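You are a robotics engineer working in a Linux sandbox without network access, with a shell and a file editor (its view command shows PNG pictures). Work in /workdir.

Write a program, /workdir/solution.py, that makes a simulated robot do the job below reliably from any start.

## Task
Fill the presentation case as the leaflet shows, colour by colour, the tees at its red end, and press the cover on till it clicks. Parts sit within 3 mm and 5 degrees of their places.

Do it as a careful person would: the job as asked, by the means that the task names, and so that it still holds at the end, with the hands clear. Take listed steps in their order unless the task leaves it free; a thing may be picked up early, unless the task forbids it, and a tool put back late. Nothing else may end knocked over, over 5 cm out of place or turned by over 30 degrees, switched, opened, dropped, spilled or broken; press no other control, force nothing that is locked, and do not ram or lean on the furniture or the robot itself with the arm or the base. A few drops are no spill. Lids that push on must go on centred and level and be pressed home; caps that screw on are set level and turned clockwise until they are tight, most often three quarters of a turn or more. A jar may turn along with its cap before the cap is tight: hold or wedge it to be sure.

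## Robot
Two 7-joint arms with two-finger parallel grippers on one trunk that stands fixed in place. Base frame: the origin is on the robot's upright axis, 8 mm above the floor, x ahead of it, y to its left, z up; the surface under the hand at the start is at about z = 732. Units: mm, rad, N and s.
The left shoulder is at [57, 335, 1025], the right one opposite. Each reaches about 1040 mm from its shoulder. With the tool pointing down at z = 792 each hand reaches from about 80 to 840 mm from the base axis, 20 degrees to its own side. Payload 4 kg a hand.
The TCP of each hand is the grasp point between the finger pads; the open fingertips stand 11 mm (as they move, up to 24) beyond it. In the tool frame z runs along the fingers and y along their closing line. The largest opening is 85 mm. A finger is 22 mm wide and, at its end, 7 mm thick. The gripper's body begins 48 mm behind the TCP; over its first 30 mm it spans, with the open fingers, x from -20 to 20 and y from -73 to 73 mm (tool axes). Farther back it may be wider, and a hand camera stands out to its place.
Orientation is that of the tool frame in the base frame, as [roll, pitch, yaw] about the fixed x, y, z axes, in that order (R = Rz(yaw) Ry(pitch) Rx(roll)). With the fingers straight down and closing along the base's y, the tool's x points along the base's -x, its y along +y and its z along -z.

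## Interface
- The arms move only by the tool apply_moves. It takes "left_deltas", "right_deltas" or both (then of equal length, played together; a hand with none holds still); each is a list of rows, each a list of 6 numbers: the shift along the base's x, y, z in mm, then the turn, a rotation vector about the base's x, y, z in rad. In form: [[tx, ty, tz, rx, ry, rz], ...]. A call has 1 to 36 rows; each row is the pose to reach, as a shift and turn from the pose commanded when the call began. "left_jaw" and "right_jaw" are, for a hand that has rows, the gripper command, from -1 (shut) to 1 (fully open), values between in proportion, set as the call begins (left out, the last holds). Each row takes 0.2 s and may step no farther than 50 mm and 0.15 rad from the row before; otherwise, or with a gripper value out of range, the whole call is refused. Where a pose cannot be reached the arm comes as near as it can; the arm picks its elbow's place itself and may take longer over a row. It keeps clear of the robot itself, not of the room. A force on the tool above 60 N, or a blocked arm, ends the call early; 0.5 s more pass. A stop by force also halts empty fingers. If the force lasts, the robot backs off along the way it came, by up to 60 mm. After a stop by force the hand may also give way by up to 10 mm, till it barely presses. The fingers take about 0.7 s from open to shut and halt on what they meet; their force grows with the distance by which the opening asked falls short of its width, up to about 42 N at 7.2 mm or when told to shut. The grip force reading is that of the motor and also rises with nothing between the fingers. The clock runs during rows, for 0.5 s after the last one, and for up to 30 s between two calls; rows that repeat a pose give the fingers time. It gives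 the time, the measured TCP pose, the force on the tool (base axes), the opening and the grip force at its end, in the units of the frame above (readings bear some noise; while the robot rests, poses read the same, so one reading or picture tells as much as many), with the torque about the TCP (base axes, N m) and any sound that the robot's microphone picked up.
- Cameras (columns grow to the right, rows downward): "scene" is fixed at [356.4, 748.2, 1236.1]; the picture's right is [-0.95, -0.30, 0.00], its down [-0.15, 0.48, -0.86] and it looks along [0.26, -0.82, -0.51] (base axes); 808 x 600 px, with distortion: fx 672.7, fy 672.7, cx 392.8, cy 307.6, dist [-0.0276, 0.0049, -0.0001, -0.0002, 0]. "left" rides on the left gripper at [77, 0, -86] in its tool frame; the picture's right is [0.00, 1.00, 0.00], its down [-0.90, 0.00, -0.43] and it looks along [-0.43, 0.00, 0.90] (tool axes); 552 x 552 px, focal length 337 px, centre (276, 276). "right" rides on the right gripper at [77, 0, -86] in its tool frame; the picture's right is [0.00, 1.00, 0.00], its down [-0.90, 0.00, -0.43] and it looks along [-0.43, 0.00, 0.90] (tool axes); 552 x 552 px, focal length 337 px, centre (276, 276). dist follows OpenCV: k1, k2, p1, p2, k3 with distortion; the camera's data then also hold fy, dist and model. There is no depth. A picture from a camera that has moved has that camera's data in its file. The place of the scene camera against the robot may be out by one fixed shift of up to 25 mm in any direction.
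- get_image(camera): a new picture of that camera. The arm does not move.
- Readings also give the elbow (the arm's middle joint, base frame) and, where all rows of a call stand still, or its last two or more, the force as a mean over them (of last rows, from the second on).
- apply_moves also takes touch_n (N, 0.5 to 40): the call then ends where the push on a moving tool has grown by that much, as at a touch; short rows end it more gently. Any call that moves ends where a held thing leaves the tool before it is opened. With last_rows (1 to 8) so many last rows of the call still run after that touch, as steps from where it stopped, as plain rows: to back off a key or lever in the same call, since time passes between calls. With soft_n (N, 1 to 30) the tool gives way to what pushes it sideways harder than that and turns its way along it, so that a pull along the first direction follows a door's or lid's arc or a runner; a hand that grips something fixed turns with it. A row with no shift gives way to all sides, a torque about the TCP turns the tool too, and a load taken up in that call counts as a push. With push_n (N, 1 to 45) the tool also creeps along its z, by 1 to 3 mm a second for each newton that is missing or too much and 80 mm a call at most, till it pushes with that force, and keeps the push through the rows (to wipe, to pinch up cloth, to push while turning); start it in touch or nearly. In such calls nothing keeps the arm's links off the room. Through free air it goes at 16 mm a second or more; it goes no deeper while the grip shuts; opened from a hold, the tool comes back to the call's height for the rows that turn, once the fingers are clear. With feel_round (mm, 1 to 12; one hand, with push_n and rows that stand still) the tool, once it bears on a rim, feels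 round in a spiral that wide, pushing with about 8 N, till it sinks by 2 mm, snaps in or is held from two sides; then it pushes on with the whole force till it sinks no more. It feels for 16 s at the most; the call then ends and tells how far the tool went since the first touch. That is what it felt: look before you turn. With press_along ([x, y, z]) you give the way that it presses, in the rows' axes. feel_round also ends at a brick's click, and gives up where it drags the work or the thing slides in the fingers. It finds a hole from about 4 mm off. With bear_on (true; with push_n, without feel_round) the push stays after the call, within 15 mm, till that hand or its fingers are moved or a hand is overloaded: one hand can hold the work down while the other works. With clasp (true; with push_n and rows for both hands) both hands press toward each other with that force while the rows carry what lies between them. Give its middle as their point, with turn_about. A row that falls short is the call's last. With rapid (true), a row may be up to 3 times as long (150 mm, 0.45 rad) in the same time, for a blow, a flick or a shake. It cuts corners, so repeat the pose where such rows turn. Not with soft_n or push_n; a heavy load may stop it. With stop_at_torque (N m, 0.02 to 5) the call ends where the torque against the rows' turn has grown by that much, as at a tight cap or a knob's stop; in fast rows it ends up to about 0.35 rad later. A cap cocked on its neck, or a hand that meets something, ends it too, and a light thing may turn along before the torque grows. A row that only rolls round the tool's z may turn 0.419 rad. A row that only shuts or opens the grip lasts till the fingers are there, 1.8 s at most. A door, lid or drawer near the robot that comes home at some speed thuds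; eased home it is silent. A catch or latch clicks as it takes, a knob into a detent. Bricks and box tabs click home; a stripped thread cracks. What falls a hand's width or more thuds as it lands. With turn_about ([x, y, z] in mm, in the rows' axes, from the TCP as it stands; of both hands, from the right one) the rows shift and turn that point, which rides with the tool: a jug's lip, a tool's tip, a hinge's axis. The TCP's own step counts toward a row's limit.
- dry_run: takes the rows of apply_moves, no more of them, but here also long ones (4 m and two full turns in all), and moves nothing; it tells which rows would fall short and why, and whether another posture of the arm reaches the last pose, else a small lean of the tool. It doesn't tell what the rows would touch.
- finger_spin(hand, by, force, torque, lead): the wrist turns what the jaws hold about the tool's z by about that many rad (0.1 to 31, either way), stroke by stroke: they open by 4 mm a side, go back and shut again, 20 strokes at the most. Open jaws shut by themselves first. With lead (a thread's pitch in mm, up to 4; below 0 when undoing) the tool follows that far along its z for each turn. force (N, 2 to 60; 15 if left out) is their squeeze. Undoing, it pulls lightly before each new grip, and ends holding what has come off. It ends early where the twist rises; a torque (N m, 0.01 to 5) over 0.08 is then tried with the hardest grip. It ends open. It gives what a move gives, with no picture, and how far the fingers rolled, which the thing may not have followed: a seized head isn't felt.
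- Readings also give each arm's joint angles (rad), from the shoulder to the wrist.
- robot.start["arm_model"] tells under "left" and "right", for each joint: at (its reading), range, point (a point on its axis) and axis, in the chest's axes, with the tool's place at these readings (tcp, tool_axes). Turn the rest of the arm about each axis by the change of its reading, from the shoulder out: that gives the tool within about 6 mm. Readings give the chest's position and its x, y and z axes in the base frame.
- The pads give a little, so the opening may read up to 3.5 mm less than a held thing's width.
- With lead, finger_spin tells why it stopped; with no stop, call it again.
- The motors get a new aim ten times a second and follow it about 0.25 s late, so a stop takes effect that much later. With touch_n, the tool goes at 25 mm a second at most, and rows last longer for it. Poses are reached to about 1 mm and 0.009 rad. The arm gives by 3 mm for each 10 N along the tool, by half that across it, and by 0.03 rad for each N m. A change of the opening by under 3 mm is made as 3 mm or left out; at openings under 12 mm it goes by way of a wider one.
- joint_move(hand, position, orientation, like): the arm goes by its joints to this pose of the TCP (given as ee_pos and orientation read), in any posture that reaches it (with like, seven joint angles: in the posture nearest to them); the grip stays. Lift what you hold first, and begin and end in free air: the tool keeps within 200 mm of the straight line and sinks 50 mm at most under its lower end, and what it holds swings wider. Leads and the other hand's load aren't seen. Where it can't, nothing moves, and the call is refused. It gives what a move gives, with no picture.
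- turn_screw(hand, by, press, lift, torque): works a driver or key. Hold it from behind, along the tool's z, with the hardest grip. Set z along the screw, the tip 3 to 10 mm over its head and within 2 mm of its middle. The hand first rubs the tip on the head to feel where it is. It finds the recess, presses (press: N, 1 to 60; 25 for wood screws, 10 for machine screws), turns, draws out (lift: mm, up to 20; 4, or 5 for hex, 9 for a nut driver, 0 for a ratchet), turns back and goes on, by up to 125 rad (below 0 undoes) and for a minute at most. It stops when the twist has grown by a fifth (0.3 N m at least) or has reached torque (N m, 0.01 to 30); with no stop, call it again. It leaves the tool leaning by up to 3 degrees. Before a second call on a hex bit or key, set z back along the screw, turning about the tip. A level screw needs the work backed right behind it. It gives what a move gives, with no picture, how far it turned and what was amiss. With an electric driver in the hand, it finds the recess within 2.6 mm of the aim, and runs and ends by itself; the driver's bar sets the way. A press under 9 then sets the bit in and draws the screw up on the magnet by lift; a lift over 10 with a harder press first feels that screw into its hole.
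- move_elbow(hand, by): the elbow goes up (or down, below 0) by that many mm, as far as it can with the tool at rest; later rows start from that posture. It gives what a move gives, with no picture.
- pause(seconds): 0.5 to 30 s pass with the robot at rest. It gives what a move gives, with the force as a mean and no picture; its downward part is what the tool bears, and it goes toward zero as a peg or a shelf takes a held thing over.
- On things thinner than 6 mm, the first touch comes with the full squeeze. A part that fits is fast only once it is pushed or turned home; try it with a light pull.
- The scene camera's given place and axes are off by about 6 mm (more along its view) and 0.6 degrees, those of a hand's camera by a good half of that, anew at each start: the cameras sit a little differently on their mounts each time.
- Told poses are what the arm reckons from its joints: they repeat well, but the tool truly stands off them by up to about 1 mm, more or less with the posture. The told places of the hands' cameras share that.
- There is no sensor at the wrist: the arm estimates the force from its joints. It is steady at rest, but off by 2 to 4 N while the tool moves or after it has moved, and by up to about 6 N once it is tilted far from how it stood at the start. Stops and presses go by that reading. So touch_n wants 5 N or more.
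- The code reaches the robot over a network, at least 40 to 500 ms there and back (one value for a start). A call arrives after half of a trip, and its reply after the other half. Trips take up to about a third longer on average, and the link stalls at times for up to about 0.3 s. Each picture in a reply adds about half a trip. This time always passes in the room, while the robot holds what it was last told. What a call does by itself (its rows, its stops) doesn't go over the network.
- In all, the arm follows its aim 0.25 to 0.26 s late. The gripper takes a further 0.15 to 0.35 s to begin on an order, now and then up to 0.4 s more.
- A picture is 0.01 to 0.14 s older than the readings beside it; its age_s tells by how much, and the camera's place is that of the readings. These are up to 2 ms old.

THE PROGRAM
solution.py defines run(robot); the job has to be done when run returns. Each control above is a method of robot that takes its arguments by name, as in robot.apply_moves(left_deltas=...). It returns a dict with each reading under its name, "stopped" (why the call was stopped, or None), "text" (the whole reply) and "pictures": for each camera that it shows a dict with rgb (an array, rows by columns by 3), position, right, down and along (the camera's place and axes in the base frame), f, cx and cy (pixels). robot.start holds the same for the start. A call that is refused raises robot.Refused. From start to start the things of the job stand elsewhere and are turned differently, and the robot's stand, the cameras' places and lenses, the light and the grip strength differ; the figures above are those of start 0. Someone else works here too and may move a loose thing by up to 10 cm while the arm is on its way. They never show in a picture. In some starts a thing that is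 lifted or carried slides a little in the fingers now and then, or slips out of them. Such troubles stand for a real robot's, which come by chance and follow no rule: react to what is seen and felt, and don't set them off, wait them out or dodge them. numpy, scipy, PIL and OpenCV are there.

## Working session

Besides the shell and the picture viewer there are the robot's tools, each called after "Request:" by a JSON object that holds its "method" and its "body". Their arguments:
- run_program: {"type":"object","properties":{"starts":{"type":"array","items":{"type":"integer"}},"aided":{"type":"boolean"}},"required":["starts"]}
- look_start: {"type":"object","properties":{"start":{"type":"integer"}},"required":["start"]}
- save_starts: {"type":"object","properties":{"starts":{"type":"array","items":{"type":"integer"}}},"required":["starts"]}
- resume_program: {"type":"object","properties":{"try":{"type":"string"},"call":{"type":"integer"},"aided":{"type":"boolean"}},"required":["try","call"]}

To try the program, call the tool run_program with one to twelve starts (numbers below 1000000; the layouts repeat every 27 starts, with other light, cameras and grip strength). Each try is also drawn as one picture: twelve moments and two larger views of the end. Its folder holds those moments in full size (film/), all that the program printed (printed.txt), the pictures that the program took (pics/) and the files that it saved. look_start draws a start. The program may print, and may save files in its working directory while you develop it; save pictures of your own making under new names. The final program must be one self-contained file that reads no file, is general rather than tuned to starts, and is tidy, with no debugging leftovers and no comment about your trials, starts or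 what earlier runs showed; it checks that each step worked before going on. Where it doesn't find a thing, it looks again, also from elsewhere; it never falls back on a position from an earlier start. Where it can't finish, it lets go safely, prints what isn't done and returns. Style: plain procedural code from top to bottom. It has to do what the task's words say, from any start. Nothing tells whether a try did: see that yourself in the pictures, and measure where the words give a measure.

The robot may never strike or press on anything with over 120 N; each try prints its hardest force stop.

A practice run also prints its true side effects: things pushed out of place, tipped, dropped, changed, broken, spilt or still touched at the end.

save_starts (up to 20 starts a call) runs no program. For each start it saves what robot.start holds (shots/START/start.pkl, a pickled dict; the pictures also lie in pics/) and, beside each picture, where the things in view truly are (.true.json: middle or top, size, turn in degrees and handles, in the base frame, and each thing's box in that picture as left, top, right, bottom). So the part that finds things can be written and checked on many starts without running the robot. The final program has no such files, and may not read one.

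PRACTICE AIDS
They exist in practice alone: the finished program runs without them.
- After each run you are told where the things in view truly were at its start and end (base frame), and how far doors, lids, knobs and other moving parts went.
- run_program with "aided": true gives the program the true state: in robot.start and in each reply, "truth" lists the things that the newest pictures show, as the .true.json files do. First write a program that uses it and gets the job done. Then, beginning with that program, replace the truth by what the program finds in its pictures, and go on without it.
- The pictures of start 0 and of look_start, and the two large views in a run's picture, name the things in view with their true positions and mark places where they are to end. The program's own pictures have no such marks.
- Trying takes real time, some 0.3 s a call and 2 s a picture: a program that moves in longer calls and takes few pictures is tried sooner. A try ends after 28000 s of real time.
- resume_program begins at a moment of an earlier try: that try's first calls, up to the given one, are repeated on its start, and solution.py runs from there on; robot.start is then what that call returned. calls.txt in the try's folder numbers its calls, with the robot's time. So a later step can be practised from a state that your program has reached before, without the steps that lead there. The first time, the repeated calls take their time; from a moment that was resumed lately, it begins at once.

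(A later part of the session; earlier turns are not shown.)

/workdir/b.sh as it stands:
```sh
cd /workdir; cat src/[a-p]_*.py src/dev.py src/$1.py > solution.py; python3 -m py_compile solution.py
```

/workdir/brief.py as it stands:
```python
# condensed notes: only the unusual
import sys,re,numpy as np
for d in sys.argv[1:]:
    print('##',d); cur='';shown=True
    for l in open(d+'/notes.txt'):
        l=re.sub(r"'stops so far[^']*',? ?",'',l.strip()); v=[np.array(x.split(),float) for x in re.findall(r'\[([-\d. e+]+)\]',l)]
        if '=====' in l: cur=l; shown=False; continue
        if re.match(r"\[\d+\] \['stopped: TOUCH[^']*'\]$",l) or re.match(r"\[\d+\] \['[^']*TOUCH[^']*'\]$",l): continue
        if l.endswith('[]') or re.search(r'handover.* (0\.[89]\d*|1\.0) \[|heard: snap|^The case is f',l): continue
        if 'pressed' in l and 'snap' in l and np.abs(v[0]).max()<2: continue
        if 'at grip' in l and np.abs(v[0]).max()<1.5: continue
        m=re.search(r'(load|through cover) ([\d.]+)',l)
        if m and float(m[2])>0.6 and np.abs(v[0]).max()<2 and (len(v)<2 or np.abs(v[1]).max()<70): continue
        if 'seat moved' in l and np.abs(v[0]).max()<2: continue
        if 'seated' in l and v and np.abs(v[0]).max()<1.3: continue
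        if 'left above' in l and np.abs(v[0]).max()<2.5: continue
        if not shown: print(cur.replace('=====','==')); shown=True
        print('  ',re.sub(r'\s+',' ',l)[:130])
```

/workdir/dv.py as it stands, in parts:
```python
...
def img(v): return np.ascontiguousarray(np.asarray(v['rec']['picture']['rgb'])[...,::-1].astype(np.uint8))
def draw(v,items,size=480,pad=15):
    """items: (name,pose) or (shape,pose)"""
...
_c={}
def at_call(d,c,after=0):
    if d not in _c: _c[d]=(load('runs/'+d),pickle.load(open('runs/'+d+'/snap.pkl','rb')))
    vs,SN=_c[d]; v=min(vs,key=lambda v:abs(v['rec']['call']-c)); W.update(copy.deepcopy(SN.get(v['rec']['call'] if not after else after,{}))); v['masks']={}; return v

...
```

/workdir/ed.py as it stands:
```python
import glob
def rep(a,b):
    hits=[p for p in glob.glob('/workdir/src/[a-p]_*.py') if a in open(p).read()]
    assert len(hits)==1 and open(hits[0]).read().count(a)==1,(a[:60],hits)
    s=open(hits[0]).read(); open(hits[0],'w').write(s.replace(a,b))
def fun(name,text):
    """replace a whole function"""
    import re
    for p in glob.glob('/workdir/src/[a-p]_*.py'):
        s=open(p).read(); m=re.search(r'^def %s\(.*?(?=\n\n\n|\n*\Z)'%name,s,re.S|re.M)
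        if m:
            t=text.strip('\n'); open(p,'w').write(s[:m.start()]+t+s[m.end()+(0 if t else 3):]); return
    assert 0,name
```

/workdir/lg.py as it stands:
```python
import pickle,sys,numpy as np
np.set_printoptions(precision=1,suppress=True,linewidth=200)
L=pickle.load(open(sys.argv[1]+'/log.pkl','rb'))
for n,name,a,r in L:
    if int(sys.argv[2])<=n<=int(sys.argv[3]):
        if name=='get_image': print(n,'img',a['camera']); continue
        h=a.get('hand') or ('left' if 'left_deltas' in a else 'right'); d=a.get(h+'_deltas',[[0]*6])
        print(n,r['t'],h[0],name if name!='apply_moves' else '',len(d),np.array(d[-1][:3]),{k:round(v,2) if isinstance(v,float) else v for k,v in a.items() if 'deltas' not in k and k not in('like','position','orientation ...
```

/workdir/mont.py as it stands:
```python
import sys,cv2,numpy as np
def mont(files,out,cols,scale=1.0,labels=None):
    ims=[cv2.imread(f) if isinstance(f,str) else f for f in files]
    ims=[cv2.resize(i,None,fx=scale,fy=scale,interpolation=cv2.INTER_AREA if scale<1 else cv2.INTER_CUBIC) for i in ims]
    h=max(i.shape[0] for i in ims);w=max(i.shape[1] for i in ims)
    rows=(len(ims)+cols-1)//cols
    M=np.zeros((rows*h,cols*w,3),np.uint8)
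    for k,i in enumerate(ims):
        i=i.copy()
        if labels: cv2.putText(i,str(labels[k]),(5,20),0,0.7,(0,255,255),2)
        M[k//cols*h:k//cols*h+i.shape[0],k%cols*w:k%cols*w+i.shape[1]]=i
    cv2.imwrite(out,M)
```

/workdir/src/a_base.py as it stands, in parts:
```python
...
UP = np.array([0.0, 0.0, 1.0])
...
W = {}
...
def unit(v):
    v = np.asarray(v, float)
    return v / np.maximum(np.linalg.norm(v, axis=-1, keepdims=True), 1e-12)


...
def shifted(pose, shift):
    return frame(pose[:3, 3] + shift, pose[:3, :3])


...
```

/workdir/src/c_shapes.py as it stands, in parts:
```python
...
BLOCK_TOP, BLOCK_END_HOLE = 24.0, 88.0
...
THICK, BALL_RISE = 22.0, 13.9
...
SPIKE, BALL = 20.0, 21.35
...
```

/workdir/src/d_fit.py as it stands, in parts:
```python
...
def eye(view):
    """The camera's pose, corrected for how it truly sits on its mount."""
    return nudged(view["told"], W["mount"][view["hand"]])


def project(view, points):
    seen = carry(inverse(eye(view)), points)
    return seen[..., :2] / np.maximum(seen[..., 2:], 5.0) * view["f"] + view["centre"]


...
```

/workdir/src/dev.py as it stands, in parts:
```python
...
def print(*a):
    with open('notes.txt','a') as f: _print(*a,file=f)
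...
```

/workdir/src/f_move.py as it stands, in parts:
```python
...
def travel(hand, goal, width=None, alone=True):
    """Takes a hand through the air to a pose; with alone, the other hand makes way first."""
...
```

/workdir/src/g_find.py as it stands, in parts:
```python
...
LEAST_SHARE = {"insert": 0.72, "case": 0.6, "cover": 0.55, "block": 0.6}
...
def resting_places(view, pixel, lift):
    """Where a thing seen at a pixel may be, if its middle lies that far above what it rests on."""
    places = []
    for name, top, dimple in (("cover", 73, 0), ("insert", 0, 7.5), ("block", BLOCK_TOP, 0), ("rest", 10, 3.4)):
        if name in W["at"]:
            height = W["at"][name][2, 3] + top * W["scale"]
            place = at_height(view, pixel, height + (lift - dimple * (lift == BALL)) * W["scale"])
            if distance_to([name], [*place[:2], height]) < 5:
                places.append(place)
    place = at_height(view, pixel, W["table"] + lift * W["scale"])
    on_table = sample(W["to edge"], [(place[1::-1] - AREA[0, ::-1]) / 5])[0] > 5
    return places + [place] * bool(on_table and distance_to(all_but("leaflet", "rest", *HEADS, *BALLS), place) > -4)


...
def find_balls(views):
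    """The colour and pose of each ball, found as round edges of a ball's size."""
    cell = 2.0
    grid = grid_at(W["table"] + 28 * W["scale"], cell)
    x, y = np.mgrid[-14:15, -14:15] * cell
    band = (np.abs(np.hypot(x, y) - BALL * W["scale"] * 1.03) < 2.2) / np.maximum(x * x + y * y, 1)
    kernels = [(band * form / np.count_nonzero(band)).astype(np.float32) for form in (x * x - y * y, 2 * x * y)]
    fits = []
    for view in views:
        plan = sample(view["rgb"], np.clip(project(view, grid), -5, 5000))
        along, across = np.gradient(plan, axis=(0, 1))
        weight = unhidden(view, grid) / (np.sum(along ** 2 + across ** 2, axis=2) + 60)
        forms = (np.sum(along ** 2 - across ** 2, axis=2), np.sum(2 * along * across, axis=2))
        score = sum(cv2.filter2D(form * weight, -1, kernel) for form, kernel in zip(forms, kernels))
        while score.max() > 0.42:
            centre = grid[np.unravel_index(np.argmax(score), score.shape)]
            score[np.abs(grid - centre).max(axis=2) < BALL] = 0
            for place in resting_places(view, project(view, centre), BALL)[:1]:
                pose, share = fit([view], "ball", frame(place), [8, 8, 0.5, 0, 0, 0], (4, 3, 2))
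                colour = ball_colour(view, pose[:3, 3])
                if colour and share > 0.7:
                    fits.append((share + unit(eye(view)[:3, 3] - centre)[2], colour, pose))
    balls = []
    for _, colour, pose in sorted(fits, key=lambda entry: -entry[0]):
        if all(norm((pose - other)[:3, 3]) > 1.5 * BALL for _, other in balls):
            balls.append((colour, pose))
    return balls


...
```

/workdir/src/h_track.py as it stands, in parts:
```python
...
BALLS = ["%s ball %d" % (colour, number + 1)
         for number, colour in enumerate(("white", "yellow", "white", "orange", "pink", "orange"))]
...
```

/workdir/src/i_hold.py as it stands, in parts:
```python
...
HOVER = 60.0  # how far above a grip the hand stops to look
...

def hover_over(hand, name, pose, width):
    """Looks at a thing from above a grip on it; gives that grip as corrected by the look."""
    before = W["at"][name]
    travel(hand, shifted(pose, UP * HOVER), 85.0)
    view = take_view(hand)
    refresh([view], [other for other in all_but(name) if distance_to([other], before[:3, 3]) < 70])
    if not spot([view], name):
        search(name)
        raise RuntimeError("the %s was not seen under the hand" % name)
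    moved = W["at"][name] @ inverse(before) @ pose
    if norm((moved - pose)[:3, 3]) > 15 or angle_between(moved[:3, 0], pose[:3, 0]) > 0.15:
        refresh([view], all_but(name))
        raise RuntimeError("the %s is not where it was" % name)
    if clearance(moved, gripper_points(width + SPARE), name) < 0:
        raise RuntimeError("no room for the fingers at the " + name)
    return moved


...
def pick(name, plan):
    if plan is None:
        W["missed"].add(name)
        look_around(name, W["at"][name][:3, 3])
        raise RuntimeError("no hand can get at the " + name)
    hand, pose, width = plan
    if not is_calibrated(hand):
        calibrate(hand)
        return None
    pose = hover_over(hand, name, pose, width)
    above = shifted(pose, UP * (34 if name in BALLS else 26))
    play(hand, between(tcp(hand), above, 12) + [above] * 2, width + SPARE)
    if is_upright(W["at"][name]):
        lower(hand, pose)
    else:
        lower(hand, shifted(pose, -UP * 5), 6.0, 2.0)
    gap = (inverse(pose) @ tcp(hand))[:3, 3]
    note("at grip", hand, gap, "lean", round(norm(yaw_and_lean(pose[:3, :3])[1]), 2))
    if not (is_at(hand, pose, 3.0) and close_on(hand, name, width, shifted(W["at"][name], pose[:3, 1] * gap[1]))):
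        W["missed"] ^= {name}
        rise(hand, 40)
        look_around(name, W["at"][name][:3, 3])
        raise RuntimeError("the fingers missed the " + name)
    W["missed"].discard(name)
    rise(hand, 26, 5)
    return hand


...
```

Request:
{"method": "run_program", "body": {"starts": [31,32,33,34], "aided": true}}

```text
start 31: the program ran to its end; ended at 946 s after 366 calls; force stops 0; side effects: none; picture: runs/025_start31/film.png
truly, at the start (base frame, mm): presentation case middle [521.0, -55.0, 761.0], turned -119.0 degrees; green insert middle [475.0, 174.0, 767.0], turned -7.0 degrees; white lake ball middle [786.0, 200.0, 774.0], turned 69.0 degrees; yellow lake ball middle [722.0, 271.0, 774.0], turned 70.0 degrees; white lake ball middle [715.0, 136.0, 774.0], turned 68.0 degrees; orange lake ball middle [719.0, 203.0, 774.0], turned 69.0 degrees; pink lake ball middle [782.0, 132.0, 774.0], turned 70.0 degrees; orange lake ball middle [789.0, 267.0, 774.0], turned 68.0 degrees; pitch mark repairer middle [720.0, -216.0, 777.0], turned -95.0 degrees; blue castle tee middle [732.0, -155.0, 752.0], turned 0.0 degrees; yellow castle tee middle [706.0, -394.0, 775.0], turned -95.0 degrees; pink castle tee middle [713.0, -306.0, 778.0], turned -95.0 degrees; clear cover middle [541.0, -362.0, 792.0], turned -67.0 degrees
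truly, at the end (base frame, mm): presentation case middle [522.0, -56.0, 761.0], turned -119.0 degrees; green insert middle [523.0, -56.0, 779.0], turned -119.0 degrees; white lake ball middle [536.0, -88.0, 794.0], turned 1.0 degrees; yellow lake ball middle [560.0, -45.0, 794.0], turned 41.0 degrees; white lake ball middle [584.0, -1.0, 794.0], turned 50.0 degrees; orange lake ball middle [536.0, 25.0, 794.0], turned -27.0 degrees; pink lake ball middle [512.0, -19.0, 794.0], turned 39.0 degrees; orange lake ball middle [488.0, -63.0, 794.0], turned 0.0 degrees; pitch mark repairer middle [529.0, -123.0, 787.0], turned -119.0 degrees; red castle tee middle [448.0, -111.0, 779.0], turned 22.0 degrees; blue castle tee middle [472.0, -124.0, 782.0], turned -177.0 degrees; yellow castle tee middle [493.0, -136.0, 785.0], turned -48.0 degrees; pink castle tee middle [517.0, -149.0, 788.0], turned 24.0 degrees; clear cover middle [522.0, -56.0, 804.0], turned -119.0 degrees; tee block middle [713.0, -306.0, 758.0], turned -95.0 degrees

start 32: the program ran to its end; ended at 520 s after 266 calls; force stops 0; side effects: gc ball on the floor; picture: runs/025_start32/film.png
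truly, at the start (base frame, mm): presentation case middle [626.0, -63.0, 763.0], turned 103.0 degrees; green insert middle [424.0, 164.0, 768.0], turned 176.0 degrees; white lake ball middle [753.0, 208.0, 775.0], turned 87.0 degrees; yellow lake ball middle [672.0, 253.0, 775.0], turned 81.0 degrees; white lake ball middle [704.0, 130.0, 775.0], turned 92.0 degrees; orange lake ball middle [688.0, 192.0, 775.0], turned 87.0 degrees; pink lake ball middle [768.0, 147.0, 775.0], turned 94.0 degrees; orange lake ball middle [736.0, 270.0, 775.0], turned 79.0 degrees; pitch mark repairer middle [697.0, -329.0, 778.0], turned -94.0 degrees; red castle tee middle [751.0, -417.0, 754.0], turned -126.0 degrees; blue castle tee middle [765.0, -298.0, 754.0], turned 37.0 degrees; yellow castle tee middle [684.0, -493.0, 776.0], turned -94.0 degrees; pink castle tee middle [691.0, -412.0, 779.0], turned -94.0 degrees; clear cover middle [500.0, -401.0, 791.0], turned -64.0 degrees; tee block middle [691.0, -411.0, 760.0], turned -94.0 degrees
truly, at the end (base frame, mm): presentation case middle [625.0, -63.0, 763.0], turned 103.0 degrees; green insert middle [626.0, -63.0, 780.0], turned 103.0 degrees; white lake ball middle [753.0, 208.0, 775.0], turned 87.0 degrees; white lake ball middle [704.0, 130.0, 775.0], turned 92.0 degrees; orange lake ball middle [689.0, 192.0, 775.0], turned 86.0 degrees; pink lake ball middle [768.0, 147.0, 775.0], turned 94.0 degrees; orange lake ball middle [737.0, 270.0, 775.0], turned 79.0 degrees; pitch mark repairer middle [581.0, -20.0, 787.0], turned -77.0 degrees; red castle tee middle [751.0, -417.0, 754.0], turned -126.0 degrees; blue castle tee middle [765.0, -298.0, 754.0], turned 37.0 degrees; yellow castle tee middle [684.0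, -493.0, 776.0], turned -94.0 degrees; pink castle tee middle [691.0, -412.0, 779.0], turned -94.0 degrees; clear cover middle [500.0, -401.0, 791.0], turned -64.0 degrees; tee block middle [691.0, -411.0, 760.0], turned -94.0 degrees

start 33: the program ran to its end; ended at 999 s after 378 calls; force stops 0; side effects: none; picture: runs/025_start33/film.png
truly, at the start (base frame, mm): presentation case middle [562.0, 41.0, 764.0], turned -168.0 degrees; green insert middle [479.0, 379.0, 770.0], turned 66.0 degrees; white lake ball middle [728.0, 291.0, 776.0], turned 86.0 degrees; yellow lake ball middle [652.0, 337.0, 776.0], turned 84.0 degrees; white lake ball middle [683.0, 214.0, 776.0], turned 88.0 degrees; orange lake ball middle [667.0, 275.0, 776.0], turned 86.0 degrees; pink lake ball middle [744.0, 229.0, 776.0], turned 84.0 degrees; orange lake ball middle [713.0, 352.0, 776.0], turned 89.0 degrees; pitch mark repairer middle [724.0, -141.0, 779.0], turned -87.0 degrees; red castle tee middle [775.0, -269.0, 754.0], turned 179.0 degrees; blue castle tee middle [767.0, -194.0, 754.0], turned 174.0 degrees; yellow castle tee middle [733.0, -317.0, 778.0], turned -87.0 degrees; pink castle tee middle [729.0, -230.0, 780.0], turned -87.0 degrees; clear cover middle [585.0, -285.0, 794.0], turned -66.0 degrees; ball rest middle [698.0, 283.0, 754.0], turned -76.0 degrees
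truly, at the end (base frame, mm): presentation case middle [560.0, 41.0, 764.0], turned -168.0 degrees; green insert middle [560.0, 42.0, 781.0], turned -168.0 degrees; white lake ball middle [544.0, 12.0, 796.0], turned 41.0 degrees; yellow lake ball middle [593.0, 22.0, 796.0], turned 46.0 degrees; white lake ball middle [641.0, 32.0, 796.0], turned 69.0 degrees; orange lake ball middle [631.0, 84.0, 796.0], turned 81.0 degrees; pink lake ball middle [582.0, 74.0, 796.0], turned 93.0 degrees; orange lake ball middle [534.0, 64.0, 796.0], turned 111.0 degrees; pitch mark repairer middle [513.0, -6.0, 789.0], turned 13.0 degrees; red castle tee middle [472.0, 64.0, 781.0], turned 30.0 degrees; blue castle tee middle [477.0, 39.0, 784.0], turned 100.0 degrees; yellow castle tee middle [482.0, 13.0, 787.0], turned -118.0 degrees; pink castle tee middle [486.0, -12.0, 790.0], turned 174.0 degrees; clear cover middle [540.0, -47.0, 822.0], turned -5.0 degrees

start 34: the program ran to its end; ended at 854 s after 368 calls; force stops 0; side effects: none; picture: runs/025_start34/film.png
truly, at the start (base frame, mm): presentation case middle [526.0, -9.0, 748.0], turned 158.0 degrees; green insert middle [438.0, 289.0, 754.0], turned 153.0 degrees; white lake ball middle [755.0, 314.0, 761.0], turned 83.0 degrees; yellow lake ball middle [677.0, 364.0, 761.0], turned 78.0 degrees; white lake ball middle [700.0, 239.0, 761.0], turned 88.0 degrees; orange lake ball middle [689.0, 302.0, 761.0], turned 83.0 degrees; pink lake ball middle [767.0, 252.0, 761.0], turned 83.0 degrees; orange lake ball middle [743.0, 377.0, 761.0], turned 83.0 degrees; pitch mark repairer middle [727.0, -174.0, 764.0], turned -77.0 degrees; red castle tee middle [792.0, -319.0, 739.0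], turned 14.0 degrees; blue castle tee middle [876.0, -217.0, 739.0], turned 167.0 degrees; yellow castle tee middle [766.0, -345.0, 762.0], turned -77.0 degrees; pink castle tee middle [747.0, -261.0, 765.0], turned -77.0 degrees; clear cover middle [563.0, -292.0, 779.0], turned 55.0 degrees; ball rest middle [722.0, 308.0, 739.0], turned -79.0 degrees
truly, at the end (base frame, mm): presentation case middle [527.0, -7.0, 748.0], turned 159.0 degrees; green insert middle [527.0, -6.0, 766.0], turned 159.0 degrees; white lake ball middle [497.0, -23.0, 781.0], turned 12.0 degrees; yellow lake ball middle [543.0, -41.0, 781.0], turned 45.0 degrees; white lake ball middle [589.0, -59.0, 781.0], turned 37.0 degrees; orange lake ball middle [608.0, -10.0, 781.0], turned -19.0 degrees; pink lake ball middle [562.0, 8.0, 781.0], turned 81.0 degrees; orange lake ball middle [516.0, 26.0, 781.0], turned 131.0 degrees; pitch mark repairer middle [462.0, -21.0, 774.0], turned -22.0 degrees; red castle tee middle [464.0, 59.0, 766.0], turned 158.0 degrees; blue castle tee middle [454.0, 36.0, 769.0], turned 67.0 degrees; yellow castle tee middle [445.0, 12.0, 772.0], turned -1.0 degrees; pink castle tee middle [435.0, -12.0, 775.0], turned -40.0 degrees; clear cover middle [527.0, -7.0, 791.0], turned 159.0 degrees
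```

```bash
cd /workdir && python3 brief.py runs/025_*
```

```text
## runs/025_start31
34 == insert 88.6
   42 load 0.96 [0.22 0.34 4.75] [ -5.1 -38.44 -1.66]
   52 seated insert [-1.65 0.32 -0.09]
81 == yellow ball 2 195.9
   89 DROP 0.7929999999998927 [595. 22.5 869.3]
   Trying again: the yellow ball 2 has left the fingers
   Trying again: the yellow ball 2 was not seen under the hand
   Trying again: the yellow ball 2 was not seen under the hand
   Trying again: the yellow ball 2 was not seen under the hand
   Trying again: the yellow ball 2 was not seen under the hand
   Trying again: the yellow ball 2 was not seen under the hand
   Trying again: the yellow ball 2 was not seen under the hand
   137 load 0.99 [ 1.23 0.62 -4.81] [0. 0. 0.]
157 == white ball 3 396.8
   165 load 0.92 [-0.87 -0.33 -4.71] [0. 0. 0.]
185 == orange ball 4 465.0
   192 DROP 0.5390000000002146 [646.6 133. 868.8]
   Trying again: the orange ball 4 has left the fingers
210 == orange ball 6 524.5
   218 load 0.97 [-0.67 0.42 -2.19] [0. 0. 0.]
224 == pink tee 560.7
   232 DROP 0.2430000000003929 [ 713.3 -305.7 894.6]
   Trying again: the pink tee has left the fingers
293 == red tee 742.7
   Trying again: the red tee is not where it was
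   333 seated red tee None
337 == cover 872.5
   344 DROP 0.2919999999994616 [ 541.2 -350.8 932.2]
   Trying again: the cover has left the fingers
   366 END 945.4
## runs/025_start32
32 == insert 66.8
   40 load 0.91 [0.35 0.27 3.83] [ -4.05 -38.68 -2.56]
79 == yellow ball 2 156.5
   87 DROP 0.3329999999998563 [663.8 205.1 869.4]
   [89] ['heard: thud, thud']
   Trying again: the yellow ball 2 has left the fingers
   Trying again: the yellow ball 2 is nowhere to be seen
   Trying again: the yellow ball 2 is nowhere to be seen
   Trying again: the yellow ball 2 is nowhere to be seen
   Trying again: the yellow ball 2 is nowhere to be seen
   Trying again: the yellow ball 2 is nowhere to be seen
   Trying again: the yellow ball 2 is nowhere to be seen
   Trying again: the yellow ball 2 is nowhere to be seen
   Giving up: the yellow ball 2 could not be put in its place
   Not in place: yellow ball 2, white ball 1, white ball 3, pink ball 5, orange ball 4, orange ball 6, pink tee, blue tee, yellow tee
   266 END 519.5
## runs/025_start33
77 == yellow ball 2 180.6
   85 DROP 0.12999999999988177 [651.8 336.3 842. ]
   Trying again: the yellow ball 2 has left the fingers
   97 load 0.97 [-0.5 -0.49 2.31] [0. 0. 0.]
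145 == orange ball 4 340.8
   152 DROP 0.9929999999999382 [633.2 90.3 871.4]
   Trying again: the orange ball 4 has left the fingers
174 == pink tee 417.6
   182 DROP 0.5140000000001237 [ 620.2 -133.7 898.7]
   Trying again: the pink tee has left the fingers
   210 left above [ 0.62 -0.14 4.39] [ 0.6 -2.3 1.6]
310 == cover 819.7
   317 DROP 0.6980000000003201 [569.2 -86.6 934.3]
   Trying again: the cover has left the fingers
   325 at grip right [ -0.44 -11.86 -17.2 ] lean 0.61
   Trying again: the fingers missed the cover
   334 at grip right [ 0.05 -11.68 -17.4 ] lean 0.6
   Trying again: the fingers missed the cover
   341 at grip right [ 0.29 -6.7 -11.96] lean 0.53
   Trying again: the fingers missed the cover
   348 at grip right [ -0.58 -11.57 -17.98] lean 0.6
   Trying again: the fingers missed the cover
   357 at grip right [ 0.41 -11.97 -18.74] lean 0.6
   Trying again: the fingers missed the cover
   364 at grip right [ 0.46 -10.85 -17.61] lean 0.6
   Trying again: the fingers missed the cover
   371 at grip right [ 1.25 -7.08 -11.88] lean 0.54
   Trying again: the fingers missed the cover
   Giving up: the cover could not be put in its place
   Not in place: cover
   378 END 998.4
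## runs/025_start34
79 == yellow ball 2 160.2
   87 DROP 0.86200000000008 [558.4 4.7 856.5]
   Trying again: the yellow ball 2 has left the fingers
149 == orange ball 4 312.6
   156 DROP 0.10199999999986176 [688.1 302.2 810.4]
   Trying again: the orange ball 4 has left the fingers
189 == pink tee 396.0
   197 DROP 0.25500000000010914 [ 711.3 -231.6 882.7]
   Trying again: the pink tee has left the fingers
   224 handover [ 435. -165. 808.42] 0.64 [0.83 0.86 1. ] [ 0. -0. -0.]
239 == blue tee 521.2
   [271] ['left hand out of reach, approached as far as the arm can: row 4 (row 4: joint 6, 7 at its end (1 is at the shoulder); shor
   276 load 0.59 [0.87 0.13 0. ] [-1.84 -8.04 -0.17]
337 == cover 779.7
   346 DROP 0.2780000000002474 [ 558.7 -259.7 918.5]
   Trying again: the cover has left the fingers
   368 END 854.3
```

```bash
cd /workdir && cat > tmp/q2.py <<'EOF'
from dv import *
import dv
at_call('025_start31',90); ims=[];lab=[]
for c in [v['rec']['call'] for v in dv._c['025_start31'][0] if 90<v['rec']['call']<135]:
    v=at_call('025_start31',c); P=W['at'].get('yellow ball 2'); t=v['rec']['truth']; t=t.get('things',[]) if isinstance(t,dict) else t
    print(c,None if P is None else P[:3,3].round(),[x['centre'] for x in t if x['name']=='yellow lake ball'])
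    if len(ims)<5: ims.append(img(v)); lab.append(c)
v=at_call('025_start33',323); ims.append(draw(v,[('cover',W['at']['cover'])],552,600)); lab.append(323)
mont(ims,'tmp/a.png',6,0.48,lab)
EOF
./py tmp/q2.py
```

```text
93 None [[594.0, 23.0, 801.0]]
96 None [[594.0, 23.0, 801.0]]
99 [602.  21. 794.] [[594.0, 23.0, 801.0]]
101 [602.  21. 794.] [[594.0, 23.0, 801.0]]
103 [596.  28. 794.] [[594.0, 23.0, 801.0]]
106 [596.  28. 794.] [[594.0, 23.0, 801.0]]
110 [594.  18. 794.] [[594.0, 23.0, 801.0]]
112 [594.  18. 794.] [[594.0, 23.0, 801.0]]
115 [600.  21. 794.] [[594.0, 23.0, 801.0]]
117 [600.  21. 794.] [[594.0, 23.0, 801.0]]
119 [596.  27. 794.] [[594.0, 23.0, 801.0]]
121 [596.  27. 794.] [[594.0, 23.0, 801.0]]
124 [593.  18. 794.] [[594.0, 23.0, 801.0]]
126 [593.  18. 794.] [[594.0, 23.0, 801.0]]
129 [600.  21. 794.] [[594.0, 23.0, 801.0]]
131 [596.  24. 794.] [[594.0, 23.0, 801.0]]
```

View /workdir/tmp/a.png

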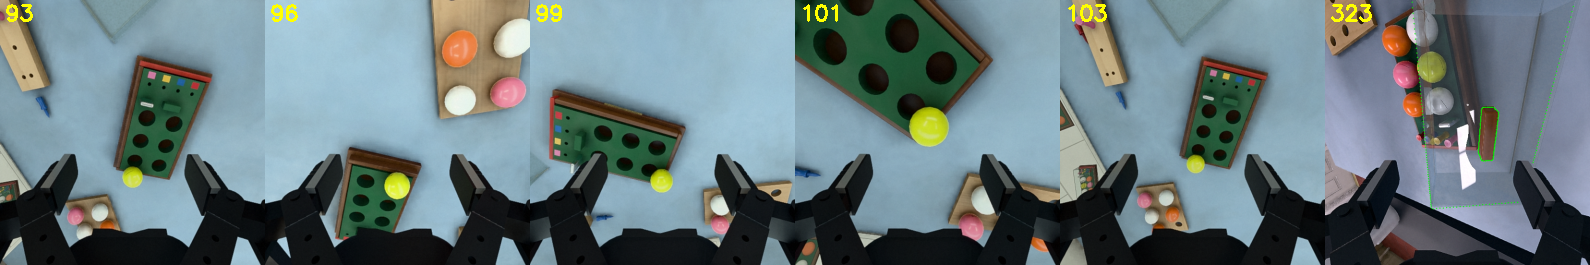

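```bash
cd /workdir && cat > tmp/e1.py <<'EOF'
from ed import *
rep('''    for name, top, dimple in (("cover", 73, 0), ("insert", 0, 7.5), ("block", BLOCK_TOP, 0), ("rest", 10, 3.4)):
''','''    hollows = [("insert", BALL_RISE - BALL), ("rest", 6.6)] if lift == BALL else [("rest", 10)]
    for name, top in hollows + [("cover", 73), ("insert", 0), ("block", BLOCK_TOP)]:
''')
rep('height + (lift - dimple * (lift == BALL)) * W["scale"])','height + lift * W["scale"])')
rep('for place in resting_places(view, project(view, centre), BALL)[:1]:','for rank, place in enumerate(resting_places(view, project(view, centre), BALL)):')
rep('fits.append((share + unit(eye(view)[:3, 3] - centre)[2], colour, pose))','fits.append((share - 0.15 * rank + unit(eye(view)[:3, 3] - centre)[2], colour, pose))')
rep('''def hover_over(hand, name, pose, width):''','''def way_up(name):
    """The direction from which the fingers come to a thing."""
    return W["at"][name][:3, 2] if name in LEAST_SHARE else UP


def hover_over(hand, name, pose, width):''')
rep('travel(hand, shifted(pose, UP * HOVER), 85.0)','travel(hand, shifted(pose, way_up(name) * HOVER), 85.0)')
rep('above = shifted(pose, UP * (34 if name in BALLS else 26))','above = shifted(pose, way_up(name) * (34 if name in BALLS else 26))')
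EOF
./py tmp/e1.py; sh b.sh x6; echo 025_start33,328,cover > resume.txt; python3 lg.py runs/025_start33 325 330 | cut -c1-170; python3 lg.py runs/025_start34 268 275 | cut -c1-150; grep "out of reach" runs/025_start34/notes.txt | cut -c1-500
```

```text
325 856.9 r  8 [  0.2   0.  -26. ] {'touch_n': 9.0} [528.6, -95.0, 885.8] F [-0.5, -0.9, 3.4] w 25.2 0.0 stopped in row 4 (right hand): the force on the tool changed by a
326 858.8 r  5 [ 0.  0. 40.] {} [528.6, -95.9, 925.5] F [-0.2, -2.3, 1.4] w 25.2 0.0 
327 864.5 r  22 [-104.6   24.    58. ] {'right_jaw': 1.0} [425.0, -71.3, 983.4] F [1.3, -2.7, 0.7] w 85.3 0.1 
328 866.6 r  6 [-27.5   5.4   0.1] {'right_jaw': 1.0} [396.8, -65.8, 983.6] F [1.8, -2.1, 0.8] w 85.3 0.1 
329 img right
330 873.4 r  22 [113.1 -23.8   0. ] {'right_jaw': 1.0} [510.1, -89.4, 983.6] F [-0.1, -1.2, 2.5] w 85.3 0.1 
268 600.7 r  6 [ 14.  -32.2  35.7] {} [460.6, -221.2, 872.0] F [1.0, 4.4, -1.0] w 11.6 45.3 
269 606.9 l  22 [ -0.7 230.  128.2] {} [401.1, 146.0, 1003.4] F [0.7, -0.3, 0.0] w 22.0 0.2 
270 612.3 l  22 [ -0.9 278.    0. ] {} [400.3, 423.3, 1003.4] F [0.1, -1.9, -0.3] w 22.0 0.1 
271 613.8 l  7 [-0.3 76.7  0. ] {} [398.9, 467.3, 1003.2] F [0.7, -0.1, 0.0] w 22.0 0.0 
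272 614.9 l  2 [0. 0. 0.] {} [399.1, 467.1, 1003.2] F [0.7, 0.1, 0.0] w 22.0 0.1 
273 628.5 l joint_move 1 [0 0 0] {'hand': 'left'} [400.3, 500.2, 1003.5] F [1.7, -1.3, 0.7] w 22.0 0.0 
274 629.8 l  3 [-0.3 -0.2 -0.1] {} [399.8, 500.0, 1003.4] F [1.7, -1.5, 0.6] w 22.0 0.1 
275 633.3 r  13 [ -7.  256.3 -18.7] {} [452.8, 35.0, 852.4] F [0.6, 2.3, 1.5] w 11.6 45.0 
  [271] ['left hand out of reach, approached as far as the arm can: row 4 (row 4: joint 6, 7 at its end (1 is at the shoulder); short by 8.0 mm and 0.087 rad)']
```

Request:
{"method": "resume_program", "body": {"try": "025_start33", "call": 328, "aided": true}}

```text
start 33: the program ran to its end; ended at 919 s after 19 calls; force stops 0; side effects: none; picture: runs/026_start33/film.png
truly, at the start (base frame, mm): presentation case middle [562.0, 41.0, 764.0], turned -168.0 degrees; green insert middle [479.0, 379.0, 770.0], turned 66.0 degrees; white lake ball middle [728.0, 291.0, 776.0], turned 86.0 degrees; yellow lake ball middle [652.0, 337.0, 776.0], turned 84.0 degrees; white lake ball middle [683.0, 214.0, 776.0], turned 88.0 degrees; orange lake ball middle [667.0, 275.0, 776.0], turned 86.0 degrees; pink lake ball middle [744.0, 229.0, 776.0], turned 84.0 degrees; orange lake ball middle [713.0, 352.0, 776.0], turned 89.0 degrees; pitch mark repairer middle [724.0, -141.0, 779.0], turned -87.0 degrees; red castle tee middle [775.0, -269.0, 754.0], turned 179.0 degrees; blue castle tee middle [767.0, -194.0, 754.0], turned 174.0 degrees; yellow castle tee middle [733.0, -317.0, 778.0], turned -87.0 degrees; pink castle tee middle [729.0, -230.0, 780.0], turned -87.0 degrees; clear cover middle [585.0, -285.0, 794.0], turned -66.0 degrees; ball rest middle [698.0, 283.0,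 754.0], turned -76.0 degrees
truly, at the end (base frame, mm): presentation case middle [564.0, 44.0, 764.0], turned -168.0 degrees; green insert middle [564.0, 45.0, 781.0], turned -168.0 degrees; white lake ball middle [548.0, 14.0, 796.0], turned 43.0 degrees; yellow lake ball middle [596.0, 25.0, 796.0], turned 45.0 degrees; white lake ball middle [645.0, 35.0, 796.0], turned 70.0 degrees; orange lake ball middle [634.0, 87.0, 796.0], turned 82.0 degrees; pink lake ball middle [585.0, 77.0, 796.0], turned 93.0 degrees; orange lake ball middle [537.0, 67.0, 796.0], turned 111.0 degrees; pitch mark repairer middle [517.0, -3.0, 789.0], turned 13.0 degrees; red castle tee middle [475.0, 66.0, 781.0], turned 31.0 degrees; blue castle tee middle [480.0, 41.0, 784.0], turned 100.0 degrees; yellow castle tee middle [485.0, 15.0, 787.0], turned -117.0 degrees; pink castle tee middle [490.0, -10.0, 790.0], turned 174.0 degrees; clear cover middle [564.0, 44.0, 806.0], turned 12.0 degrees; ball rest middle [698.0, 283.0, 754.0], turned -76.0 degrees; tee block middle [729.0, -229.0, 761.0], turned -87.0 degrees
```

```bash
cd /workdir && grep -v ==== runs/026*/notes.txt | cut -c1-150
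```

```text
  333 at grip right [-0.45  0.11 -0.42] lean 0.57
  337 load 0.76 [-1.88 -0.35 -1.68] [  1.22 -42.88  11.8 ]
  337 through cover 0.97 [0.12 1.06 0.  ]
  337 seat moved [0.11 1.06 0.  ]
  [343] ['stopped in row 8 (right hand): TOUCH']
  343 left above [0.69 0.75 2.78] [ 3.4 -1.   1.6]
  [345] ['heard: snap']
  345 pressed [ 5.54  1.76 -2.32] {'snap'}
DONE
  347 END 918.6
```

```bash
cd /workdir && sh b.sh x5; df -h /workdir | tail -1; du -sh runs
```

```text
/dev/vda        252G  7.7G   74G  10% /
6.2G	runs
```

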